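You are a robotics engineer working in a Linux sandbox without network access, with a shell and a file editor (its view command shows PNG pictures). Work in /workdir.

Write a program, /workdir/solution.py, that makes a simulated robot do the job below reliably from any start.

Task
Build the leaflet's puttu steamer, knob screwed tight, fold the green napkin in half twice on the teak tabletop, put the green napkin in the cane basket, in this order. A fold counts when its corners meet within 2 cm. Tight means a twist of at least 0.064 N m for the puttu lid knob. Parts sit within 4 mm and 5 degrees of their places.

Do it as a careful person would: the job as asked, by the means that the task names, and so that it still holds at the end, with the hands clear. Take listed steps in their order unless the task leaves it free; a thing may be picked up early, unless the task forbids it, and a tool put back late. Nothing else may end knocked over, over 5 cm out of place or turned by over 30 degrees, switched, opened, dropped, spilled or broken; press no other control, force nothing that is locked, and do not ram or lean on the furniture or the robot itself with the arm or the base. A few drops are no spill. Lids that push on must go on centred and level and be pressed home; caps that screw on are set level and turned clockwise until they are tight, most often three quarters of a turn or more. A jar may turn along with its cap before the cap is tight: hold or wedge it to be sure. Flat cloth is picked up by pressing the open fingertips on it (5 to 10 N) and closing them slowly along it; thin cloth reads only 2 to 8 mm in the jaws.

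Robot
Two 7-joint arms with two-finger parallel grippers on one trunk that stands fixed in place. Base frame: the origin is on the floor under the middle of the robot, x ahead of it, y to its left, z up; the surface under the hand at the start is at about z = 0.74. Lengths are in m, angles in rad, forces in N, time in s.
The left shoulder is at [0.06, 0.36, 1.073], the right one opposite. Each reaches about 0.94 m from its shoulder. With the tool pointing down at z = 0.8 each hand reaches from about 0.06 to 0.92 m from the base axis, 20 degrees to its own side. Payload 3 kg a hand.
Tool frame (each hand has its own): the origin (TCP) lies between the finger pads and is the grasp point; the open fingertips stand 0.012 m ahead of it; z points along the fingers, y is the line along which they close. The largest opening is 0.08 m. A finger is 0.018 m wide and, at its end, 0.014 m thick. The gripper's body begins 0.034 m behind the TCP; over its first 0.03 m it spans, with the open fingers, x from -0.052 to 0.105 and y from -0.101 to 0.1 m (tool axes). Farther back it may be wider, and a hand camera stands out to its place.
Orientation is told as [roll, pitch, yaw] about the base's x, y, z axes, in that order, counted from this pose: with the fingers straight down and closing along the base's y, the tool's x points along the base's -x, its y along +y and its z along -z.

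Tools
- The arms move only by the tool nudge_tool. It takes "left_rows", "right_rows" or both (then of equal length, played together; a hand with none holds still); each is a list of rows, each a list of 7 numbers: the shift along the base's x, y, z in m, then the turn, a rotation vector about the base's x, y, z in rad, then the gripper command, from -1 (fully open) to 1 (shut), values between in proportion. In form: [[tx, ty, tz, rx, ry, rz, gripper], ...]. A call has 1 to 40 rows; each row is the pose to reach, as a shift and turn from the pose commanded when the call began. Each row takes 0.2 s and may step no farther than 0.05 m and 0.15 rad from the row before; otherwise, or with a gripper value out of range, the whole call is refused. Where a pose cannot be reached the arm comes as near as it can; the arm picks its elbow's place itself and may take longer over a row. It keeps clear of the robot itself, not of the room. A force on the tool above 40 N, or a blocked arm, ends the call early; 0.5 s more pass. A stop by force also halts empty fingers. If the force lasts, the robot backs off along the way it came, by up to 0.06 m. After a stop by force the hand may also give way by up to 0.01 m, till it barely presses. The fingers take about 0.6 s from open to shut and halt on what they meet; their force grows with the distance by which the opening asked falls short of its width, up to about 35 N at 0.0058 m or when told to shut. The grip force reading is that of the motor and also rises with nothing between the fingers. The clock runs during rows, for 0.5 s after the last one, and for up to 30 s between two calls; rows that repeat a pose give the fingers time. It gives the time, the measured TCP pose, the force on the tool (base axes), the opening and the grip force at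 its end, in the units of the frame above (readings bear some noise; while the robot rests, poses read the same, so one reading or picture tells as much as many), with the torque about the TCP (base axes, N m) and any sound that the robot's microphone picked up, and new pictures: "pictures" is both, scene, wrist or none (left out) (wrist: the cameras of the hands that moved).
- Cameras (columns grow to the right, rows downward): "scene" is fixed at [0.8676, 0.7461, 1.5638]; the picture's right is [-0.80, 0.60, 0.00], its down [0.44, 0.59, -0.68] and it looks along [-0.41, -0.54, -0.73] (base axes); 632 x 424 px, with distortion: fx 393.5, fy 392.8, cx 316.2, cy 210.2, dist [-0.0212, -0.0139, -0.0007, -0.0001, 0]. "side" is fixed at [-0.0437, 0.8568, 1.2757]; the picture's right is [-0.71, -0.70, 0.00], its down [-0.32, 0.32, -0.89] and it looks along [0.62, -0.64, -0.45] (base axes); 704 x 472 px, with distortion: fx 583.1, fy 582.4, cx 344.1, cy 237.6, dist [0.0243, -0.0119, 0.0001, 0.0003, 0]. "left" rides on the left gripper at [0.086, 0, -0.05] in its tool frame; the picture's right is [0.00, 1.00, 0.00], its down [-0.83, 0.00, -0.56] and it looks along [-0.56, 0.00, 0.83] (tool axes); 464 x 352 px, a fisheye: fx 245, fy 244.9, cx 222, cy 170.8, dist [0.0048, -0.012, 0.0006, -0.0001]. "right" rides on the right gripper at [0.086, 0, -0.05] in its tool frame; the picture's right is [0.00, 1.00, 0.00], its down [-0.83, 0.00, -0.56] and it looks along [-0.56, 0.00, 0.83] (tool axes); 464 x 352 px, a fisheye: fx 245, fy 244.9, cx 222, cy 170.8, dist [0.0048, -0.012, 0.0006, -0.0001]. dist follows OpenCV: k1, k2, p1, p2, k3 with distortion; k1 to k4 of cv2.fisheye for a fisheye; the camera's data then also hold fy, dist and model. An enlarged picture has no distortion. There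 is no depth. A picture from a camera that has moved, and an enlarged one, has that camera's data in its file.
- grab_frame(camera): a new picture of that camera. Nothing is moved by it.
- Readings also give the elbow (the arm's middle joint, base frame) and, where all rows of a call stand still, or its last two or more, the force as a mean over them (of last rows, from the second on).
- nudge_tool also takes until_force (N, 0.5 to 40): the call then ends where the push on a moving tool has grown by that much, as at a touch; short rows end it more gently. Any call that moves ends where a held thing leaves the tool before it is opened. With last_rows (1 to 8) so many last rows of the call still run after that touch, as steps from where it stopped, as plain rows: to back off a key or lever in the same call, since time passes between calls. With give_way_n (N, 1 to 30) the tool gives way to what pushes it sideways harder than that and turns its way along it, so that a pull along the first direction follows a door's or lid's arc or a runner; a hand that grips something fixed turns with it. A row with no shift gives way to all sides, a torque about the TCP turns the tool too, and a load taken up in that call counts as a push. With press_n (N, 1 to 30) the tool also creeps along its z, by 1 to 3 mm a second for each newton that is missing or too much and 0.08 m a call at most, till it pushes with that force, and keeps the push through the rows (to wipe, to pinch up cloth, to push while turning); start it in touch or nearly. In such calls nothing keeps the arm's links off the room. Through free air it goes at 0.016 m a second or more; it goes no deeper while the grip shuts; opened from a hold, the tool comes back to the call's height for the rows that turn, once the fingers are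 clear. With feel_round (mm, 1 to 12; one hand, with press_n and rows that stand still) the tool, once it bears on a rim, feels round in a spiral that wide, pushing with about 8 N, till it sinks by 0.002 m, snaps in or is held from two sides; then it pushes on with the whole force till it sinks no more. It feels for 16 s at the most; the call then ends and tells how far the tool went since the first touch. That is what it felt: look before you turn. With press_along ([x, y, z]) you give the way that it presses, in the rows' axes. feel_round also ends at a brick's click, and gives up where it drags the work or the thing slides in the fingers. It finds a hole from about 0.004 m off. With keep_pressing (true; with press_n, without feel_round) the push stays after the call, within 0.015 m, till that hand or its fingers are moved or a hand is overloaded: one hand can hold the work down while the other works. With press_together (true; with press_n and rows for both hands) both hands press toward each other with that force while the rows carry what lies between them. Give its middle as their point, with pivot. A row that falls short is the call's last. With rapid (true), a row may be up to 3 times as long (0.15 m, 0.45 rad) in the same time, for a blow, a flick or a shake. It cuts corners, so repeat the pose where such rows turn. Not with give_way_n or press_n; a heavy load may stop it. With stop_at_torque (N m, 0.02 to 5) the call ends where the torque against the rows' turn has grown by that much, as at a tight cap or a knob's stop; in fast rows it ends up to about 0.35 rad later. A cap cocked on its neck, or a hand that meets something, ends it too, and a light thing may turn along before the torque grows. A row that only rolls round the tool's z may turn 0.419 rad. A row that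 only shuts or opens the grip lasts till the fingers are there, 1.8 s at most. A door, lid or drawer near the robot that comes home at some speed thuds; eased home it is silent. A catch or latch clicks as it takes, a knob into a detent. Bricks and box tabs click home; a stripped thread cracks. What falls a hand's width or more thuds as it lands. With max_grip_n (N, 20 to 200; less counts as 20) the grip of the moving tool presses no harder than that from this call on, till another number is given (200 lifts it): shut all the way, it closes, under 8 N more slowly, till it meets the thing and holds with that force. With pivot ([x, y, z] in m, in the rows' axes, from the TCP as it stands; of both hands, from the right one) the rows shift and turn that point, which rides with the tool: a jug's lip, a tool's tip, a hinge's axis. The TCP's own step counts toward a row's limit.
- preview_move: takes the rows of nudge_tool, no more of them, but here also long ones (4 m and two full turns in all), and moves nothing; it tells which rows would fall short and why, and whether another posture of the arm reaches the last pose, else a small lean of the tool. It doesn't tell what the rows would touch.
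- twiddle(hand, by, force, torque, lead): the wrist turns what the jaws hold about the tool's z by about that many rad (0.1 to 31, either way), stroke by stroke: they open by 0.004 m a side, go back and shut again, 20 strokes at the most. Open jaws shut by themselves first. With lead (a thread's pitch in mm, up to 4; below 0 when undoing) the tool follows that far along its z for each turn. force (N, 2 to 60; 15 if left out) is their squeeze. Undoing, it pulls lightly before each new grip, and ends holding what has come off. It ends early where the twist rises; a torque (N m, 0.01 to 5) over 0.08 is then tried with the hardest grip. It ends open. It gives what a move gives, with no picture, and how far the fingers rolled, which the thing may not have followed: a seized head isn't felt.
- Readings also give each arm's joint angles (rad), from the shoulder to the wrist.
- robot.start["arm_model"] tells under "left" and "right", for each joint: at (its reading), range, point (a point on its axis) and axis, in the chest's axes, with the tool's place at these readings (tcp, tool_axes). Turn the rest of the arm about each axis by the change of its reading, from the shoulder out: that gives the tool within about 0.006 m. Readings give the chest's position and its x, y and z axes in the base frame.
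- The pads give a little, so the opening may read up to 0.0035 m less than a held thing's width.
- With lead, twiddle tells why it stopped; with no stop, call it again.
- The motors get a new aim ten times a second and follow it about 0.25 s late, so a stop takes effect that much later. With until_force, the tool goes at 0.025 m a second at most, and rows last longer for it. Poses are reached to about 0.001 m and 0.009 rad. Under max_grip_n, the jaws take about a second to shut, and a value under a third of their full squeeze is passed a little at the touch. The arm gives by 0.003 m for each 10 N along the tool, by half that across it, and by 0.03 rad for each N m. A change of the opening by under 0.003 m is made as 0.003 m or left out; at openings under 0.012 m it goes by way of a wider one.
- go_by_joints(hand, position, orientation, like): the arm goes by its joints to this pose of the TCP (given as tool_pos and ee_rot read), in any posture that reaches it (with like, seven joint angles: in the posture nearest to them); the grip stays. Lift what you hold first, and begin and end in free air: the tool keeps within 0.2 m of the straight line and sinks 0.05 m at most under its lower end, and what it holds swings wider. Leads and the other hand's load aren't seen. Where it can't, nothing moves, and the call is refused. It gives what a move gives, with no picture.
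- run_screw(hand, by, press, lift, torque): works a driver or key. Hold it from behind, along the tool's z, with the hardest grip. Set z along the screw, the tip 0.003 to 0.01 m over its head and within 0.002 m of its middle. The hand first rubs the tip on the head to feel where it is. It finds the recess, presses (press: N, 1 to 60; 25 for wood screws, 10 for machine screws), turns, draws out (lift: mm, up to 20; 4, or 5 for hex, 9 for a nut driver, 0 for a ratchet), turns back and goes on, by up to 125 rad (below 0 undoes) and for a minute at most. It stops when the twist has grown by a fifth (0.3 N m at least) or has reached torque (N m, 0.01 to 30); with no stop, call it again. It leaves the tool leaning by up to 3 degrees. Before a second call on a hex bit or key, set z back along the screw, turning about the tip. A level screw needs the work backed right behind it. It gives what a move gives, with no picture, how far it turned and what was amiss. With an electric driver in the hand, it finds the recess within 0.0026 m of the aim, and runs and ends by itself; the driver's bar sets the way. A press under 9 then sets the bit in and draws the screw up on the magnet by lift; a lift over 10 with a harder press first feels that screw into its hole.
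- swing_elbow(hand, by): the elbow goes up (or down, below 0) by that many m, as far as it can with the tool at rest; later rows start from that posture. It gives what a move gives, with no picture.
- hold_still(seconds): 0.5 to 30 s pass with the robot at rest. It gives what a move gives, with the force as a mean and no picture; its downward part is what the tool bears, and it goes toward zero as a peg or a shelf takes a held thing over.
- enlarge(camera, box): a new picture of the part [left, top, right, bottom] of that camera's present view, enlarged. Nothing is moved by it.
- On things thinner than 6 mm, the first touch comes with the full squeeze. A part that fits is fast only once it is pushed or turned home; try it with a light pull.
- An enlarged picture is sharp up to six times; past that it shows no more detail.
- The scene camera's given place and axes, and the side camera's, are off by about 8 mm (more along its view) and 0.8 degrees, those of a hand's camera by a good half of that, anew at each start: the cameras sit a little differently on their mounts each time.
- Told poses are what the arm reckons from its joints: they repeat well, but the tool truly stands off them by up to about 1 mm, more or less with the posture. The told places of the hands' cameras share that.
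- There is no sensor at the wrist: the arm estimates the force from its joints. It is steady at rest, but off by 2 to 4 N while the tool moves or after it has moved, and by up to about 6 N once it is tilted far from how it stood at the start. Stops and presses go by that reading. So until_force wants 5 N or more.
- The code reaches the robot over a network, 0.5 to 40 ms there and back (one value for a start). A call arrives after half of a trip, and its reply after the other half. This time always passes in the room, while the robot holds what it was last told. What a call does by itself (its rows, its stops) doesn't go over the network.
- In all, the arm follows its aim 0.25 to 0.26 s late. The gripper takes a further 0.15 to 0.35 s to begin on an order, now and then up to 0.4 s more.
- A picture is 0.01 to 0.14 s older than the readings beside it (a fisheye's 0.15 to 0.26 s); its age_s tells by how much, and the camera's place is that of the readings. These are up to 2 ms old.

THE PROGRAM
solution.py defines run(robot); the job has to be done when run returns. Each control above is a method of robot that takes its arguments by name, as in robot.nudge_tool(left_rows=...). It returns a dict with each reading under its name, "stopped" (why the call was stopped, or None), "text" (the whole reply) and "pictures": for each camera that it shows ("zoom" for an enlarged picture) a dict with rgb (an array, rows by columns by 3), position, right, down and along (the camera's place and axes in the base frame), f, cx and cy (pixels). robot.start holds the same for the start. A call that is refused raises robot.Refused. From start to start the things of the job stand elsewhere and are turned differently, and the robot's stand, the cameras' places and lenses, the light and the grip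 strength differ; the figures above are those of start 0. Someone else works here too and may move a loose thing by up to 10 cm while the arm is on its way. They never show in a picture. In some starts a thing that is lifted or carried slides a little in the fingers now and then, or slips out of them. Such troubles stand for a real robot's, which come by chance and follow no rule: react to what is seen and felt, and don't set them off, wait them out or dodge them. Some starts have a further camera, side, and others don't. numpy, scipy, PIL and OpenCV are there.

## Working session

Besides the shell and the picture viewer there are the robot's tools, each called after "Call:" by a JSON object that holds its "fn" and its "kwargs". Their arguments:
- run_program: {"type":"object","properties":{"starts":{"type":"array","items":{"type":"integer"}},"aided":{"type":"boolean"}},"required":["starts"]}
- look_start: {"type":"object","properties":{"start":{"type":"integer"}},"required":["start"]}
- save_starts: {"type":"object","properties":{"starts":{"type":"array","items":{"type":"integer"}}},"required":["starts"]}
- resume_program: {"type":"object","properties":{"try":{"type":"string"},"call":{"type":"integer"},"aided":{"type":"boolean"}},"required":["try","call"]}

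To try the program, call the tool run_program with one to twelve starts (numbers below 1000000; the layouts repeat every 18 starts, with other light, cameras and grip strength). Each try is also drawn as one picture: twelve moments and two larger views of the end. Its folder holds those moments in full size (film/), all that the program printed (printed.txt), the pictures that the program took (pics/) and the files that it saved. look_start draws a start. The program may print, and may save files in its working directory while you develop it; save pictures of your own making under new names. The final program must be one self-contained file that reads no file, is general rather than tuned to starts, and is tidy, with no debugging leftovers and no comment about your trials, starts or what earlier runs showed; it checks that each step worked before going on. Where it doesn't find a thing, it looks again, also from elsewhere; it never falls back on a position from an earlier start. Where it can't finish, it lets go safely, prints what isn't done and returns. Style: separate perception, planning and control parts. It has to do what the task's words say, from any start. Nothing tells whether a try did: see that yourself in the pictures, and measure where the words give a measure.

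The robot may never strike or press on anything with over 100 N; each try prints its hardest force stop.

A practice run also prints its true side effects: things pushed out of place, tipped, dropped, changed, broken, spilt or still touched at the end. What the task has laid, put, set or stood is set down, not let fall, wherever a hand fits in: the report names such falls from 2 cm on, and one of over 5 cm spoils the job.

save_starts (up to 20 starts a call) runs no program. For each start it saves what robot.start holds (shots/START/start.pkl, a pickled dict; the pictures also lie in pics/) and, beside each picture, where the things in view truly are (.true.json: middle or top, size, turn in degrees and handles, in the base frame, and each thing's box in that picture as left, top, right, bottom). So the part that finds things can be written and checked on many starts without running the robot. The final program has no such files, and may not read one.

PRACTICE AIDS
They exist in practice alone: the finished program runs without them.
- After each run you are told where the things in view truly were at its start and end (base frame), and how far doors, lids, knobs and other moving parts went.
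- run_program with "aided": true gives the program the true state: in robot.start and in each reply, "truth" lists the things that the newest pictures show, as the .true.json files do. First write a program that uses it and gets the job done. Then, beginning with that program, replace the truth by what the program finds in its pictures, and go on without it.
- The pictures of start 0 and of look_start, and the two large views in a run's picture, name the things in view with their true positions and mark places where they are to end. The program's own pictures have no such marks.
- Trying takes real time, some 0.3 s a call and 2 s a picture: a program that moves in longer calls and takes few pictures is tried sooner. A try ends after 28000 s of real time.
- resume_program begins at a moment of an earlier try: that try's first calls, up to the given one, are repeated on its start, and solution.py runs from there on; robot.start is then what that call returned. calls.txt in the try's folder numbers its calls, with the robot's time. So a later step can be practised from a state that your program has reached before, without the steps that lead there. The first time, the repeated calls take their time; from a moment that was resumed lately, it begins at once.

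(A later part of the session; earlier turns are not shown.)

```bash
cd /workdir; cat src/00_geometry.py src/10_camera.py src/30_napkin.py tmp/sheet.py
```

```text
"""Build the puttu steamer, fold the green napkin twice and lay it in the cane basket.

The file has three parts: perception (pictures to places), planning (places to
hand poses) and control (hand poses to robot calls, each step checked).
"""
import contextlib
import functools
import itertools
import re
from dataclasses import dataclass, field, replace

import cv2
import numpy as np
from scipy import ndimage, signal
from scipy.spatial import cKDTree
from scipy.spatial.transform import Rotation

HANDS = ("left", "right")
UP = np.array([0.0, 0.0, 1.0])
FINGERS_DOWN = np.diag([-1.0, 1.0, -1.0])
FULL_OPENING = 0.08
FINGERTIP = 0.012


class StepFailed(Exception):
    """A step could not be carried out or did not pass its check."""


def other(hand):
    return "right" if hand == "left" else "left"


def vec(*values):
    return np.array(values, dtype=float)


def norm(v):
    return np.linalg.norm(v, axis=-1)


def unit(v):
    v = np.asarray(v, dtype=float)
    return v / np.maximum(norm(v), 1e-12)[..., None]


def level(v):
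    """The horizontal part of a vector."""
    return vec(v[0], v[1], 0.0)


def at_height(p, z):
    return vec(p[0], p[1], z)


def heading(v):
    return float(np.arctan2(v[1], v[0]))


def toward(angle):
    return vec(np.cos(angle), np.sin(angle), 0.0)


def wrap(angle):
    return (angle + np.pi) % (2 * np.pi) - np.pi


def angle_between(a, b):
    return float(np.arccos(np.clip(unit(a) @ unit(b), -1.0, 1.0)))


def frame(origin, angle):
    """The level pose whose x axis has the given heading."""
    return Pose(origin, turn(UP * angle))


def turn(rotation_vector):
    return Rotation.from_rotvec(rotation_vector).as_matrix()


def turn_vector(matrix):
    return Rotation.from_matrix(matrix).as_rotvec()


def turn_onto(a, b):
    """The smallest rotation that takes direction a to direction b."""
    axis = np.cross(a, b)
    if norm(axis) < 1e-9:
        axis = np.cross(a, vec(0.6, 0.48, 0.64))
    return turn(unit(axis) * angle_between(a, b))


def pointing_down(yaw=0.0, lean=(0.0, 0.0)):
    """Tool axes with the fingers down, turned by yaw; the fingertips swing toward lean (rad)."""
    return turn(vec(lean[1], -lean[0], 0.0)) @ turn(UP * yaw) @ FINGERS_DOWN


@dataclass(frozen=True)
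class Pose:
    p: np.ndarray
    R: np.ndarray

    def __matmul__(self, local):
        if isinstance(local, Pose):
            return Pose(self.p + self.R @ local.p, self.R @ local.R)
        return self.p + np.asarray(local) @ self.R.T

    def inverse(self):
        return Pose(-self.R.T @ self.p, self.R.T)

    def shifted(self, shift):
        return Pose(self.p + shift, self.R)

    def raised(self, height):
        return self.shifted(UP * height)

    def nudged(self, change):
        """Shifted by change[:3] and turned about its own origin by change[3:]."""
        return Pose(self.p + change[:3], turn(change[3:]) @ self.R)

    def blend(self, goal, share):
        return self.nudged(share * np.r_[goal.p - self.p, turn_vector(goal.R @ self.R.T)])

    @property
    def axis(self):
        return self.R[:, 2]


# ---------------------------------------------------------------------------
# Perception: cameras
# ---------------------------------------------------------------------------

BRIGHTNESS, WARMTH, YELLOWNESS = range(3)
TEAK = vec(0.0, 0.76, -0.02)
LEAST_WARMTH = 0.45
CAMERA_MOUNT = vec(0.086, 0.0, -0.05)
CAMERA_SLANT = np.radians(34.2)


@dataclass
class Mount:
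    """What is known of a hand camera: its shift and turn off the told place, in its own axes, and its colour cast."""
    error: np.ndarray = field(default_factory=lambda: np.zeros(6))
    cast: np.ndarray = field(default_factory=lambda: np.zeros(3))


class View:
    """One picture with its camera; `tool` is the pose of the hand that carries the camera."""

    def __init__(self, picture, tool, opening, mount):
        self.rgb = picture["rgb"]
        self.size = np.array(self.rgb.shape[1::-1])
        self.focal = vec(picture["f"], picture.get("fy", picture["f"]))
        self.centre = vec(picture["cx"], picture["cy"])
        self.fisheye = picture["dist"] if picture.get("model") == "fisheye" else None
        axes = np.array([picture["right"], picture["down"], picture["along"]]).T
        self.told = Pose(tool @ CAMERA_MOUNT, Rotation.from_matrix(axes).as_matrix())
        self.tool, self.opening, self.mount = tool, opening, mount

    def camera(self, error=None):
        error = self.mount.error if error is None else error
        return self.told @ Pose(error[:3], turn(error[3:]))

    def project(self, points, error=None):
        camera = self.camera(error)
        local = (np.asarray(points) - camera.p) @ camera.R
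        flat = local[..., :2] / np.maximum(local[..., 2:], 1e-3)
        if self.fisheye is not None:
            radius = norm(flat)[..., None] + 1e-12
            angle = np.arctan(radius)
            flat = flat / radius * angle * np.polyval([*self.fisheye[::-1], 1.0], angle ** 2)
        return self.centre + self.focal * flat

    def pixels_per_metre(self, points):
        return self.focal[0] / norm(points - self.told.p)

    def raw_colours(self):
        red, green, blue = cv2.split(np.log(cv2.GaussianBlur(self.rgb.astype(np.float32), (0, 0), 0.8) + 4))
        return cv2.merge([green, red - blue, 2 * green - red - blue])

    @property
    def colours(self):
        """Brightness, warmth and yellowness of each pixel, on a logarithmic scale."""
        return self.raw_colours - self.mount.cast.astype(np.float32)

    def hidden(self):
        """A mask of the border and of what the gripper hides."""
        mask = np.pad(np.zeros(self.size[::-1] - 4, np.uint8), 2, constant_values=255)
        hiding = [*hand_boxes(self.opening)[:4] + [[-0.0015], [0.0015]], [(-0.03, -0.102, -0.07), (0.028, 0.102, -0.034)]]
        for box in hiding:
            corners = self.tool @ np.array(list(itertools.product(*np.transpose(box))))
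            cv2.fillConvexPoly(mask, cv2.convexHull(self.project(corners).clip(-9999, 9999).astype(np.int32)), 255)
        return mask | cv2.morphologyEx((self.rgb.max(axis=2) == 0).astype(np.uint8), cv2.MORPH_OPEN, np.ones((9, 9), np.uint8))

    def sees(self, pixels):
        return sample(self.hidden, pixels) == 0


def sample(image, pixels):
    """The image's values at the pixels, interpolated."""
    flat = np.asarray(pixels, dtype=np.float32).reshape(-1, 2).clip(-9999, 9999)
    padded = np.pad(flat, ((0, 1024 - len(flat) % 1024), (0, 0))).reshape(-1, 1024, 2)
    values = cv2.remap(image, padded, None, cv2.INTER_LINEAR, borderMode=cv2.BORDER_REPLICATE)
    return values.reshape(-1, *image.shape[2:])[:len(flat)].reshape(*pixels.shape[:-1], *image.shape[2:])


class Plan:
    """A picture laid on a level plane and seen from above; rows run along x, columns along y."""

    def __init__(self, view, low, high, height, step=0.001):
        self.low, self.step, self.height = np.array(low[:2]), step, height
        x, y = np.meshgrid(np.arange(low[0], high[0], step), np.arange(low[1], high[1], step), indexing="ij")
        self.grid = np.dstack([x, y, np.full_like(x, height)])
        pixels = view.project(self.grid)
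        self.seen = view.sees(pixels)
        self.brightness, self.warmth, self.yellowness = cv2.split(sample(view.colours, pixels))

    def points(self, cells):
        """The places of cells given as (column, row)."""
        cells = np.reshape(cells, (-1, 2))
        return np.c_[self.low + cells[:, ::-1] * self.step, np.full(len(cells), self.height)]

    def cells(self, points):
        return ((points[..., :2] - self.low) / self.step)[..., ::-1]

    def at(self, image, points):
        return ndimage.map_coordinates(image, np.moveaxis(self.cells(points)[..., ::-1], -1, 0), order=0)

    def morph(self, mask, operation, diameter):
        disc = cv2.getStructuringElement(cv2.MORPH_ELLIPSE, (int(diameter / self.step) | 1,) * 2)
        return cv2.morphologyEx(mask.astype(np.uint8), operation, disc) > 0

    def outline(self, mask):
        return self.points(max(cv2.findContours(mask.astype(np.uint8), cv2.RETR_EXTERNAL, cv2.CHAIN_APPROX_NONE)[0], key=len))


def largest_patch(mask):
    labels, _ = ndimage.label(mask)
    return ndimage.binary_fill_holes(labels == 1 + np.argmax(np.bincount(labels.ravel(), minlength=2)[1:]))


def bounding_rectangle(points):
    """The pose (x along the longer side, away from the robot) and the sides of the least rectangle round level points."""
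    middle, sides, degrees = cv2.minAreaRect((1000 * points[:, :2]).astype(np.float32))
    yaw = np.radians(degrees + 90 * (sides[0] < sides[1]))
    return Pose(at_height(np.array(middle) / 1000, points[0, 2]), turn(UP * wrap(2 * yaw) / 2)), np.sort(sides)[::-1] / 1000


# ---------------------------------------------------------------------------
# Perception: the napkin
# ---------------------------------------------------------------------------

NAPKIN_SIDE = 0.36
PLAID_STRIPE, PLAID_MARGINS = 0.011, (0.025, 0.035)
OUTLINE_STEP = 0.002


@dataclass(frozen=True, eq=False)
class Tip:
    """A point of the outline that sticks out, the two edges that leave it, and how much it looks like a corner."""
    index: int
    p: np.ndarray
    edges: np.ndarray
    likeness: float

    @property
    def inward(self):
        return unit(self.edges.sum(axis=0))


def is_green(plan):
    return plan.morph(plan.seen & (plan.yellowness > 0.35) & (plan.warmth < 0.3), cv2.MORPH_OPEN, 0.003)


def napkin_patch(plan):
    body = largest_patch(plan.morph(is_green(plan), cv2.MORPH_CLOSE, 0.021))
    if body.sum() * plan.step ** 2 < 0.004:
        raise StepFailed("the napkin is not in sight")
    return body


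def rough_napkin(view):
    """Points round the napkin, wherever on the table the view shows it; none where it does not."""
    plan = whole_table(view)
    try:
        return plan.outline(napkin_patch(plan))[::10]
    except StepFailed:
        return np.empty((0, 3))


def evenly_spaced(loop, spacing):
    loop = ndimage.gaussian_filter1d(loop, 1.0, axis=0, mode="wrap")
    loop = np.r_[loop, loop[:1]]
    along = np.r_[0, np.cumsum(norm(np.diff(loop, axis=0)))]
    return np.stack([np.interp(np.arange(0, along[-1], spacing), along, values) for values in loop.T], axis=1)


class Napkin:
    """The napkin as it lies; its outline runs anticlockwise."""

    def __init__(self, plan, front):
        self.plan = plan
        body = napkin_patch(plan)
        cloth = plan.seen & (plan.warmth < LEAST_WARMTH) & plan.morph(body, cv2.MORPH_DILATE, 0.025) & (body | (plan.grid[..., 0] > front + 0.004))
        self.mask = largest_patch(plan.morph(cloth, cv2.MORPH_OPEN, 0.003) | body)
        self.share = self.mask.sum() * plan.step ** 2 / NAPKIN_SIDE ** 2
        self.whole = not (plan.morph(self.mask, cv2.MORPH_DILATE, 0.007) & ~np.pad(plan.seen[1:-1, 1:-1], 1)).any()
        self.stripes = np.clip(1.25 - 1.5 * plan.yellowness / np.percentile(plan.yellowness[body], 65), 0, 1) * self.mask
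        self.outline = evenly_spaced(plan.outline(self.mask), OUTLINE_STEP)
        self.middle = plan.grid[self.mask].mean(axis=0)
        self.tangents = unit(np.roll(self.outline, -6, axis=0) - np.roll(self.outline, 6, axis=0))

    def run(self, index, steps):
        return np.take(self.outline, index + np.asarray(steps), axis=0, mode="wrap")

    def tips(self):
        ahead, behind = np.roll(self.outline, -12, axis=0) - self.outline, np.roll(self.outline, 12, axis=0) - self.outline
        sharpness = np.where(np.cross(ahead, behind)[:, 2] > 0, (unit(ahead) * unit(behind)).sum(axis=1), -1)
        peaks = (sharpness > -0.85) & (sharpness == ndimage.maximum_filter1d(sharpness, 17, mode="wrap"))
        return [self.tip_at(i) for i in np.flatnonzero(peaks)]

    def tip_at(self, index):
        runs = [self.run(index, way * np.arange(3, 24)) for way in (1, -1)]
        edges = np.array([unit(run[-8:].mean(axis=0) - run[:8].mean(axis=0)) for run in runs])
        first, second = (run.mean(axis=0) for run in runs)
        meeting = first + edges[0] * np.linalg.lstsq(edges.T, second - first, rcond=None)[0][0]
        point = meeting if norm(meeting - self.outline[index]) < 0.006 else self.outline[index]
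        return Tip(index, point, edges, self.corner_likeness(point, edges))

    def corner_likeness(self, point, edges):
        """How well the plaid at a tip matches that of a corner which lies flat (1 at best)."""
        u, v = np.meshgrid(*[np.arange(0.003, 0.056, 0.002)] * 2)
        patch = point + u[..., None] * edges[0] + v[..., None] * edges[1]
        stripes, inside = self.plan.at(self.stripes, patch), self.plan.at(self.mask, patch)
        best = 0.0
        for first, second in itertools.product(np.arange(0.021, 0.039, 0.002), repeat=2):
            pattern = np.maximum(np.abs(u - first) < PLAID_STRIPE / 2, np.abs(v - second) < PLAID_STRIPE / 2)
            best = max(best, np.corrcoef(pattern.ravel(), stripes.ravel() + 1e-9 * u.ravel())[0, 1])
        return best * inside.mean() * np.clip(2 - 2 * abs(edges[0] @ edges[1]) / 0.8, 0, 1)

    def hem_likeness(self):
        """For each point of the outline, how clearly a stripe runs along it as it does along a hem (1 at best)."""
        depths = np.arange(0.006, 0.056, 0.002)
        across = self.plan.at(self.stripes, self.outline[:, None] + depths[:, None] * np.cross(UP, self.tangents)[:, None])
        across = ndimage.median_filter(across, size=(17, 1), mode="wrap")
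        return np.max([across[:, np.abs(depths - margin) < 0.0035].mean(axis=1) - 2 * across[:, np.abs(depths - margin) > 0.009].mean(axis=1)
                       for margin in np.arange(0.021, 0.039, 0.002)], axis=0)

    def hem_length(self, tip, way):
        """How many steps the outline goes on as a hem from a corner, anticlockwise (way 1) or clockwise (-1)."""
        steps = np.arange(20, int(NAPKIN_SIDE / OUTLINE_STEP))
        likeness = np.take(self.hem_likeness, tip.index + way * steps, mode="wrap")
        bend = np.take(self.tangents, tip.index + way * steps, axis=0, mode="wrap") @ (way * tip.edges[(1 - way) // 2])
        return steps[np.argmax(np.cumsum(np.where(np.minimum.accumulate(bend) > 0.5, np.where(likeness > 0.3, 1, -1.5), -9)))]

    def hem_share(self, first, last):
        """The share of the outline, anticlockwise from one tip to another, that looks like a straight hem."""
        steps = (last.index - first.index) % len(self.outline)
        if steps * OUTLINE_STEP > 1.2 * norm(last.p - first.p):
            return 0.0
        return float(np.mean(np.take(self.hem_likeness, first.index + np.arange(steps), mode="wrap") > 0.3))

    def corner_tips(self):
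        """The four tips, anticlockwise, that span the most of the napkin."""
        return max(itertools.combinations(self.tips, 4), default=(),
                   key=lambda tips: np.cross(tips[2].p - tips[0].p, tips[3].p - tips[1].p)[2] + 0.004 * sum(tip.likeness for tip in tips))

    @property
    def corners(self):
        return np.array([tip.p for tip in self.corner_tips])

    @property
    def flatness(self):
        """How like a flat corner the worst of the four is; 0 unless the napkin lies spread out as a square."""
        if not self.corner_tips:
            return 0.0
        sides, diagonals = (norm(self.corners - np.roll(self.corners, k, axis=0)) / NAPKIN_SIDE for k in (1, 2))
        square = self.share > 0.87 and sides.min() > 0.88 and sides.max() < 1.04 and diagonals.min() > 1.27
        return square * min(tip.likeness for tip in self.corner_tips)

    def middle_between(self, first, last):
        """The middle of the full-length edge from first to last (anticlockwise), going by the stripes where all are seen."""
        length, along = norm(last - first), unit(last - first)
        places = np.arange(0, length, 0.001)
        band = first + places[:, None, None] * along + np.arange(0.006, 0.04, 0.002)[:, None] * np.cross(UP, along)
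        profile = ndimage.gaussian_filter1d(np.percentile(self.plan.at(self.stripes, band), 30, axis=1), 3)
        stripes = places[signal.find_peaks(profile, height=0.4, distance=25)[0]]
        if len(stripes) != 7:
            return (first + last) / 2
        lead = np.clip((stripes[0] - (length - stripes[-1])) / 2, -0.005, 0.005)
        return first + along * (stripes[3] - lead)


PLAID_PERIOD = 0.05
SQUARE = np.array([(1, -1), (1, 1), (-1, 1), (-1, -1)])


class Sheet:
    """A napkin that lies about flat, measured by its plaid.

    Cloth coordinates run along the stripes from their middle crossing. `shortfall` tells, for points all round
    the hem, how much cloth is missing there because it is turned over or under.
    """

    def __init__(self, napkin):
        plan, wave = napkin.plan, 2 * np.pi / PLAID_PERIOD
        points, weights = plan.grid[napkin.mask][::11], napkin.stripes[napkin.mask][::11]
        angles = np.radians(np.arange(180))
        strength = np.abs((weights - weights.mean()) @ np.exp(1j * wave * points[:, :2] @ [np.cos(angles), np.sin(angles)]))
        self.frame = frame(napkin.middle, angles[np.argmax(strength[:90] + strength[90:])])
        self.steps = np.arange(-0.23, 0.23, 0.002)
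        local = np.dstack([*np.meshgrid(self.steps, self.steps, indexing="ij"), np.zeros((len(self.steps),) * 2)])
        stripes = plan.at((napkin.stripes - 0.3).clip(0) * plan.morph(napkin.mask, cv2.MORPH_ERODE, 0.013), self.frame @ local)
        self.warp = np.zeros_like(local)
        for axis, along in enumerate(((1, 9), (9, 1))):
            phases = ndimage.gaussian_filter(ndimage.grey_opening(stripes, along) * np.exp(-1j * wave * local[..., axis]), 8, truncate=8)
            self.warp[..., axis] = (np.angle(phases.sum()) + np.angle(phases / phases.sum())) / wave
        outline = self.frame.inverse() @ napkin.outline
        outline = (outline + self.warp_at(outline))[:, :2]
        middles = []
        for axis in (0, 1):
            reaches = vec(*(np.percentile(way * outline[way * outline[:, axis] > np.abs(outline[:, 1 - axis]), axis], 80) for way in (1, -1)))
            middles.append(min((-0.005, 0.005), key=lambda shift: np.sqrt(np.abs(reaches - (HALF + shift, HALF - shift))).sum()))
        self.centre = np.array(middles)
        self.reaches = reaches
        self.seen = cKDTree(outline - self.centre)

    def warp_at(self, local):
        cells = np.clip(np.round((local[..., :2] - self.steps[0]) / 0.002).astype(int), 0, len(self.steps) - 1)
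        return self.warp[cells[..., 0], cells[..., 1]]

    def place(self, coordinates):
        """Where the cloth with these coordinates, counted from the napkin's middle, lies or would lie if it were flat."""
        local = np.insert(self.centre + coordinates, 2, 0.0, axis=-1)
        return self.frame @ (local - self.warp_at(local - self.warp_at(local)))

    def shortfall(self, coordinates):
        return self.seen.query(coordinates)[0]
```

```bash
cd /workdir; cat src/24_room.py src/40_kinematics.py
```

```text
# ---------------------------------------------------------------------------
# Perception: the table and what stands on it
# ---------------------------------------------------------------------------

@dataclass
class Room:
    """The table's front edge (x), its ends (y), and where the things on it are. Walls rise at its back and its right end."""
    front: float = 0.24
    ends: tuple = (-0.56, 1.0)
    board: Pose = None
    basket: Pose = None
    leaflet: Pose = None
    napkin: np.ndarray = field(default_factory=lambda: np.empty((0, 3)))
    parts: dict = field(default_factory=dict)

    def on_board(self, points, margin=0.0):
        return np.zeros(points.shape[:-1], bool) if self.board is None else BOARD.covers(self.board.inverse() @ points, margin)

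    def in_basket(self, points, margin=0.0):
        return np.zeros(points.shape[:-1], bool) if self.basket is None else BASKET.covers(self.basket.inverse() @ points, margin)

    def floor(self, points):
        """The height of what a thing would stand on."""
        return TABLE + BOARD.size[2] * self.on_board(points) + BASKET_FLOOR * self.in_basket(points)

    def near_board_edge(self, point, distance):
        return bool(self.on_board(point, distance) and not self.on_board(point, -distance))

    def rise(self, point):
        return point[2] - self.floor(point)

    def to_walls(self, points):
        """The distance to the nearest of the walls and the shelf."""
        x, y, z = np.moveaxis(points, -1, 0)
        return np.min([self.front + TABLE_DEPTH - x, y - self.ends[0], np.maximum(self.front + SHELF_SETBACK - x, SHELF_UNDERSIDE - z)], axis=0)

    def leaflet_points(self):
        x, y = (grid.ravel() for grid in np.meshgrid(np.linspace(0, 1, 45), np.linspace(-0.5, 0.5, 36)))
        return self.leaflet @ np.c_[LEAFLET_DEPTH * x, LEAFLET_WIDTH * y, LEAFLET_HEIGHT * (1 - np.abs(2 * x - 1))]

    def obstacles(self, without=()):
        """Points on everything that stands up from the table."""
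        clouds = [pose @ part.surface for part, pose in self.parts.items() if part not in without] + [np.empty((0, 3))]
        if self.basket is not None:
            clouds.append(self.basket @ subdivided(BASKET.corners, 0.006)[0])
        if self.leaflet is not None:
            clouds.append(self.leaflet_points())
        return np.concatenate(clouds)

    def is_open_table(self, points, margin=0.0):
        """Whether the points lie over the table and before the leaflet."""
        inside = (points[..., 0] > self.front + margin) & (points[..., 1] > self.ends[0] + margin) & (points[..., 1] < self.ends[1] - margin)
        if self.leaflet is None:
            return inside
        local = self.leaflet.inverse() @ points
        return inside & ((local[..., 0] < -margin) | (np.abs(local[..., 1]) > LEAFLET_WIDTH / 2 + margin))


def colour_cast(view):
    """How far the camera shows the teak, which fills most of the picture, off its true colour."""
    colours = view.raw_colours[(view.hidden == 0) & (view.raw_colours[..., WARMTH] > LEAST_WARMTH)]
    return (np.median(colours, axis=0) - TEAK) * (0, 1, 1)


def whole_table(view, height=TABLE):
    return Plan(view, (0.1, -1.0), (1.1, 1.1), height, 0.002)


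def find_slab(slab, view, least, most):
    """The pose of the board or the basket: the patch of warm colour with a yellowness between least and most."""
    plan = whole_table(view, TABLE + slab.size[2])
    yellowness = cv2.GaussianBlur(plan.yellowness, (0, 0), 1.5)
    mask = plan.seen & (plan.warmth > LEAST_WARMTH) & (least < yellowness) & (yellowness < most)
    mask = largest_patch(plan.morph(plan.morph(mask, cv2.MORPH_OPEN, 0.014), cv2.MORPH_CLOSE, 0.02))
    if mask.sum() * plan.step ** 2 < 0.35 * slab.size[0] * slab.size[1]:
        raise StepFailed(f"the {slab.name} is not in sight")
    pose = bounding_rectangle(plan.outline(mask))[0]
    return fit({slab: Pose(at_height(pose.p, TABLE), pose.R)}, [view], (0.03, 0.02, 0.012, 0.008, 0.005))[slab]


def find_board(view):
    return find_slab(BOARD, view, 0.34, 2.0)


def find_basket(view):
    return find_slab(BASKET, view, 0.09, 0.34)


def find_leaflet(plan, front, ends):
    """The middle of the leaflet's front foot, with x toward its back."""
    x, y = plan.grid[..., 0], plan.grid[..., 1]
    pale = plan.seen & (plan.warmth < LEAST_WARMTH) & (plan.yellowness < 0.2)
    pale &= (x > front + 0.3) & (x < front + 0.7) & (y > ends[0]) & (y < ends[1] - 0.02)
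    mask = largest_patch(plan.morph(pale, cv2.MORPH_OPEN, 0.03))
    if mask.sum() * plan.step ** 2 < 0.012:
        return None
    hull = cv2.convexHull((1000 * plan.outline(mask)[:, :2]).astype(np.float32))
    corners = np.pad(cv2.approxPolyDP(hull, 8, True)[:, 0] / 1000, ((0, 0), (0, 1)), constant_values=TABLE)
    feet = [(a, b) for a, b in zip(corners, np.roll(corners, 1, axis=0)) if unit(b - a)[1] > 0.9]
    if not feet:
        return None
    first, last = max(feet, key=lambda foot: norm(foot[1] - foot[0]))
    foot = Pose(first, turn(UP * (heading(last - first) - np.pi / 2)))
    local = foot.inverse() @ plan.grid[plan.morph(pale, cv2.MORPH_OPEN, 0.006) & plan.morph(mask, cv2.MORPH_DILATE, 0.06)]
    ends = local[local[:, 0] < 0.012, 1]
    inner_end = ends.min() + LEAFLET_WIDTH / 2 if abs(first[1]) < abs(last[1]) else ends.max() - LEAFLET_WIDTH / 2
    return Pose(foot @ vec(0, inner_end, 0), foot.R)


def find_room(view):
    plan = whole_table(view)
    top = largest_patch(plan.morph(plan.seen & (plan.warmth > 0.8 * LEAST_WARMTH), cv2.MORPH_OPEN, 0.01))
    if top.mean() < 0.1:
        raise StepFailed("the table is not in sight")
    columns = top.sum(axis=0) * plan.step > 0.1
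    front = plan.low[0] + plan.step * np.percentile(top.argmax(axis=0)[columns], 30)
    ends = tuple(plan.grid[0, columns, 1][[0, -1]])
    return Room(front, ends, find_board(view), find_basket(view), find_leaflet(plan, front, ends))


# ---------------------------------------------------------------------------
# Perception: finding the steamer's parts
# ---------------------------------------------------------------------------

GOOD_MATCH, LEAST_MATCH = 0.5, 0.33


def greyness(view, known):
    """How grey each pixel is, as against the warm wood and board; half of it where one of the known point clouds shows."""
    weight = np.ones(view.rgb.shape[:2], np.float32)
    for points in known:
        cv2.fillConvexPoly(weight, cv2.convexHull(view.project(points).clip(-9999, 9999).astype(np.int32)), 0.5)
    return weight * np.clip((LEAST_WARMTH + 0.1 - view.colours[..., WARMTH]) / 0.2, 0, 1) * (view.colours[..., YELLOWNESS] < 0.25)


class Shades:
    """Tells how grey places look in some views."""

    def __init__(self, views, room, others):
        known = [at @ part.body.surface for part, at in others if room.rise(at.p) < 0.05]
        known += [room.napkin] * (len(room.napkin) > 0) + ([] if room.leaflet is None else [room.leaflet_points()])
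        self.views, self.greys, self.others = views, [greyness(view, known) for view in views], others
        x, y = np.meshgrid(np.arange(room.front, room.front + 0.65, 0.004), np.arange(*room.ends, 0.004))
        spots = np.c_[x.ravel(), y.ravel(), np.zeros(x.size)]
        spots = spots[room.is_open_table(spots)]
        self.spots = spots + np.outer(room.floor(spots), UP)
        self.grey_spots = functools.cache(self.grey_spots)

    def mean(self, pixels):
        """The mean greyness of rows of pixels, given for each view, and the number of views that see them."""
        seen = np.array([view.sees(at) for view, at in zip(self.views, pixels)])
        values = np.array([sample(grey, at) for grey, at in zip(self.greys, pixels)])
        return (values * seen).sum(axis=(0, 2)) / (seen.sum(axis=(0, 2)) + 0.1), seen.mean(axis=2).sum(axis=0)

    def of(self, points):
        return self.mean([view.project(points) for view in self.views])

    def around(self, points, radius):
        """The mean greyness of circles round the points that face the cameras."""
        circle = ring(radius, 0, 16)[:, :2]
        return self.mean([view.project(points)[:, None] + view.pixels_per_metre(points)[:, None, None] * circle for view in self.views])[0]

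    def grey_spots(self, rise):
        """The places, so far over the floor and outside the other parts, that look grey."""
        centres = self.spots + UP * rise
        grey, seen = self.of(centres[:, None])
        centres = centres[(grey > 0.45) & (seen > len(self.views) / 2)]
        for part, at in self.others:
            centres = centres[~part.contains(at.inverse() @ centres, 0.008)]
        return centres


def tipped(tilt, count):
    return [turn(toward(angle) * tilt) for angle in np.arange(count) * 2 * np.pi / count]


def likely_poses(part, shades, turns, count, base=0.0):
    """The poses with these turns, resting so far over the floor, at which the part's main rim best parts grey from warm colour."""
    radius, height = part.body.rims[0]
    found = []
    for R in turns:
        centres = shades.grey_spots(round(base + (R @ (UP * height))[2] - (part.body.surface @ R.T)[:, 2].min(), 3))
        inner, outer = (shades.of(centres[:, None] + ring(r, 0, 16) @ R.T)[0] for r in (radius - 0.004, radius + 0.005))
        found += [(inner[i] - 0.7 * outer[i], centres[i], R) for i in np.argsort(0.7 * outer - inner)[:200]]
    chosen = []
    for _, centre, R in sorted(found, key=lambda entry: -entry[0]):
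        if all(norm(centre - pose @ (UP * height)) > radius / 2 or angle_between(R[:, 2], pose.axis) > 0.4 for pose in chosen):
            chosen.append(Pose(centre - R @ (UP * height), R))
        if len(chosen) == count:
            break
    return chosen


def likely_knobs(shades, room):
    """The knob at the one small grey blob that stands free, turned in all the ways that it can rest there."""
    centres = shades.grey_spots(0.011)
    marks = shades.around(centres, 0.004) / 2 + shades.around(centres, 0.009) / 2 - shades.around(centres, 0.019)
    for part, at in shades.others:
        marks -= np.mean([part.hides(at.inverse() @ centres, at.inverse() @ view.told.p) for view in shades.views], axis=0)
    if not len(marks) or marks.max() < 0.5:
        return []
    centre = centres[(marks > marks.max() - 0.1) & (norm(centres - centres[np.argmax(marks)]) < 0.012)].mean(axis=0)
    turns = [np.eye(3), *tipped(np.pi / 2, 16)[:8], *tipped(0.6, 6) * room.near_board_edge(centre, 0.016)]
    return [Pose(centre - R @ (UP * KNOB.height / 2), R) for R in turns]


def with_handle(part, pose, views):
    """The pose turned about the part's axis to where its handle is, a dark bar between lighter things."""
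    if part.handle is None:
        return pose
    poses = [pose @ Pose(np.zeros(3), turn(UP * angle)) for angle in np.arange(120) * np.pi / 60]
    rods = np.array([at @ HANDLE_FRAME @ np.outer(np.linspace(0.052, 0.088, 8), UP) for at in poses])
    darkness = []
    for view in views:
        pixels = view.project(rods)
        colours = sample(view.colours, pixels)
        shade = colours[..., BRIGHTNESS] + 2 * colours[..., WARMTH].clip(0, LEAST_WARMTH + 0.2)
        darkness.append(((np.median(shade) - shade) * view.sees(pixels)).mean(axis=1))
    ridge = darkness - np.maximum(np.roll(darkness, 5, axis=1), np.roll(darkness, -5, axis=1))
    return poses[np.argmax((darkness + 3 * ridge.clip(0)).mean(axis=0))]


def refine(part, pose, views, others=()):
    """The pose that fits the pictures best near the given one, and how well it fits."""
    bare = replace(part, handle=None)
    spread = LEVEL if part is KNOB and abs(pose.axis[2] - round(pose.axis[2])) < 0.01 else FREE
    pose = fit({bare: pose}, views, ROUGH[2 * (part is KNOB):], spread, others)[bare]
    pose = fit({part: with_handle(part, pose, views)}, views, FINE, spread, others)[part]
    if part is KNOB:
        return pose, np.mean([agreement(part, fit({part: pose}, [view], FINE[1:], NUDGE, others)[part], [view], others) for view in views])
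    return pose, agreement(part, pose, views, others)


def guesses(part, shades, room):
    """Groups of poses that the part may have, the likelier groups first."""
    if part is KNOB:
        yield likely_knobs(shades, room)
        return
    if part in room.parts:
        known = room.parts[part]
        yield [known]
        if room.rise(known.p) > 0.05:
            yield likely_poses(part, shades, [np.eye(3)], 3, room.rise(known.p))
    yield likely_poses(part, shades, [np.eye(3)], 3) + likely_poses(part, shades, tipped(0.3, 8), 2)
    yield likely_poses(part, shades, [turn(vec(np.pi, 0, 0)), *tipped(part.side_tilt, 20)], 24)


def find_part(part, views, room):
    """The part's pose, or None where the views do not show it."""
    others = [(known, pose) for known, pose in room.parts.items() if known is not part]
    best, best_match = None, LEAST_MATCH * (part is not KNOB)
    for group in guesses(part, Shades(views, room, others), room):
        for guess in group:
            pose, match = refine(part, guess, views, others)
            lowest, expected = ((at @ part.surface)[:, 2].min() for at in (pose, guess))
            if match > best_match and lowest > TABLE - 0.008 and abs(lowest - expected) < 0.018:
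                best, best_match = pose, match
        if best_match > GOOD_MATCH:
            break
    return best


def right_way_up(knob, views):
    """The knob's pose with the hole in its foot; None where no view faces either of its ends."""
    ends = (knob, knob @ Pose(UP * KNOB.height, turn(vec(np.pi, 0, 0))))
    facing = np.array([[unit(end.p - view.told.p) @ end.axis for view in views] for end in ends])
    if facing.max() < 0.6:
        return None
    shown = np.argmax(facing.max(axis=1))
    middles = np.array(list(itertools.product(*[np.linspace(-0.002, 0.002, 5)] * 2, [0])))
    darkest = []
    for view in itertools.compress(views, facing[shown] >= 0.6):
        hole, face = (sample(view.colours[..., BRIGHTNESS], view.project(ends[shown] @ (middles[:, None] + ring(r, 0, 16)))) for r in (0.0015, 0.005))
        darkest.append((np.percentile(face, 30, axis=1) - hole.mean(axis=1)).max())
    return ends[shown if np.mean(darkest) > 0.12 else 1 - shown]


# ---------------------------------------------------------------------------
# Planning: reach
# ---------------------------------------------------------------------------

class ArmModel:
    """Forward and inverse kinematics of one arm, for many poses at once."""

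    def __init__(self, model, chest):
        self.reference = np.array(model["at"])
        self.low, self.high = np.array(model["range"]).T
        self.points = chest @ np.array(model["point"])
        self.axes = unit(np.array(model["axis"]) @ chest.R.T)
        self.tool = chest @ Pose(np.array(model["tcp"]), Rotation.from_matrix(np.array(model["tool_axes"]).T).as_matrix())
        self.shoulder = self.points[0]
        self.handed = np.sign(self.axes[0, 2])

    def azimuth(self, point):
        return heading(point - self.shoulder)

    def forward(self, joints):
        """Tool places, tool axes, and the joints' points and axes for rows of joint angles."""
        count = len(joints)
        R, p = np.tile(np.eye(3), (count, 1, 1)), np.zeros((count, 3))
        points, axes = np.empty((count, 7, 3)), np.empty((count, 7, 3))
        for j in range(7):
            points[:, j], axes[:, j] = R @ self.points[j] + p, R @ self.axes[j]
            R = R @ turn(np.outer(joints[:, j] - self.reference[j], self.axes[j]))
            p = points[:, j] - R @ self.points[j]
        return R @ self.tool.p + p, R @ self.tool.R, points, axes

    def solve(self, poses):
        """Elbow-up joint angles for the poses, and how far each keeps from the joints' ends (rad)."""
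        goal_p, goal_R = np.array([q.p for q in poses]), np.array([q.R for q in poses])
        wrist = goal_p - 0.2 * goal_R[:, :, 2] - self.shoulder
        azimuth = np.arctan2(wrist[:, 1], wrist[:, 0])
        yaw = np.arctan2(-goal_R[:, 1, 0] - goal_R[:, 0, 1], goal_R[:, 1, 1] - goal_R[:, 0, 0])
        middle = (self.low + self.high) / 2
        joints = np.tile(vec(0, 0.4, 0, 2.0, 0, 0.75, 0), (len(poses), 1))
        joints[:, 0] = self.handed * azimuth
        joints[:, 6] = middle[6] + wrap(self.handed * (azimuth - yaw) - middle[6])
        for step in range(30):
            p, R, points, axes = self.forward(joints)
            error = np.c_[goal_p - p, 0.3 * turn_vector(goal_R @ R.transpose(0, 2, 1))]
            J = np.concatenate([np.cross(axes, p[:, None] - points), 0.3 * axes], axis=2)
            J[:, 2] *= 0.0 if step < 22 else 0.5
            change = (J @ np.linalg.solve(J.transpose(0, 2, 1) @ J + 3e-4 * np.eye(6), error[..., None]))[..., 0]
            change *= np.minimum(1.0, 0.4 / np.maximum(np.abs(change).max(axis=1), 1e-9))[:, None]
            joints = np.clip(joints + change, self.low, self.high)
        room = np.minimum(joints - self.low, self.high - joints)
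        room[:, 3] = np.minimum(self.high[3] - joints[:, 3], (joints[:, 3] - 0.55) / 2)
        return joints, np.where(norm(error) < 0.002, room.min(axis=1), -norm(error))

    def yaw(self, joints):
        """About how far the tool is turned round the vertical, counting whole turns."""
        return self.handed * (joints[..., 0] - joints[..., 6])
```

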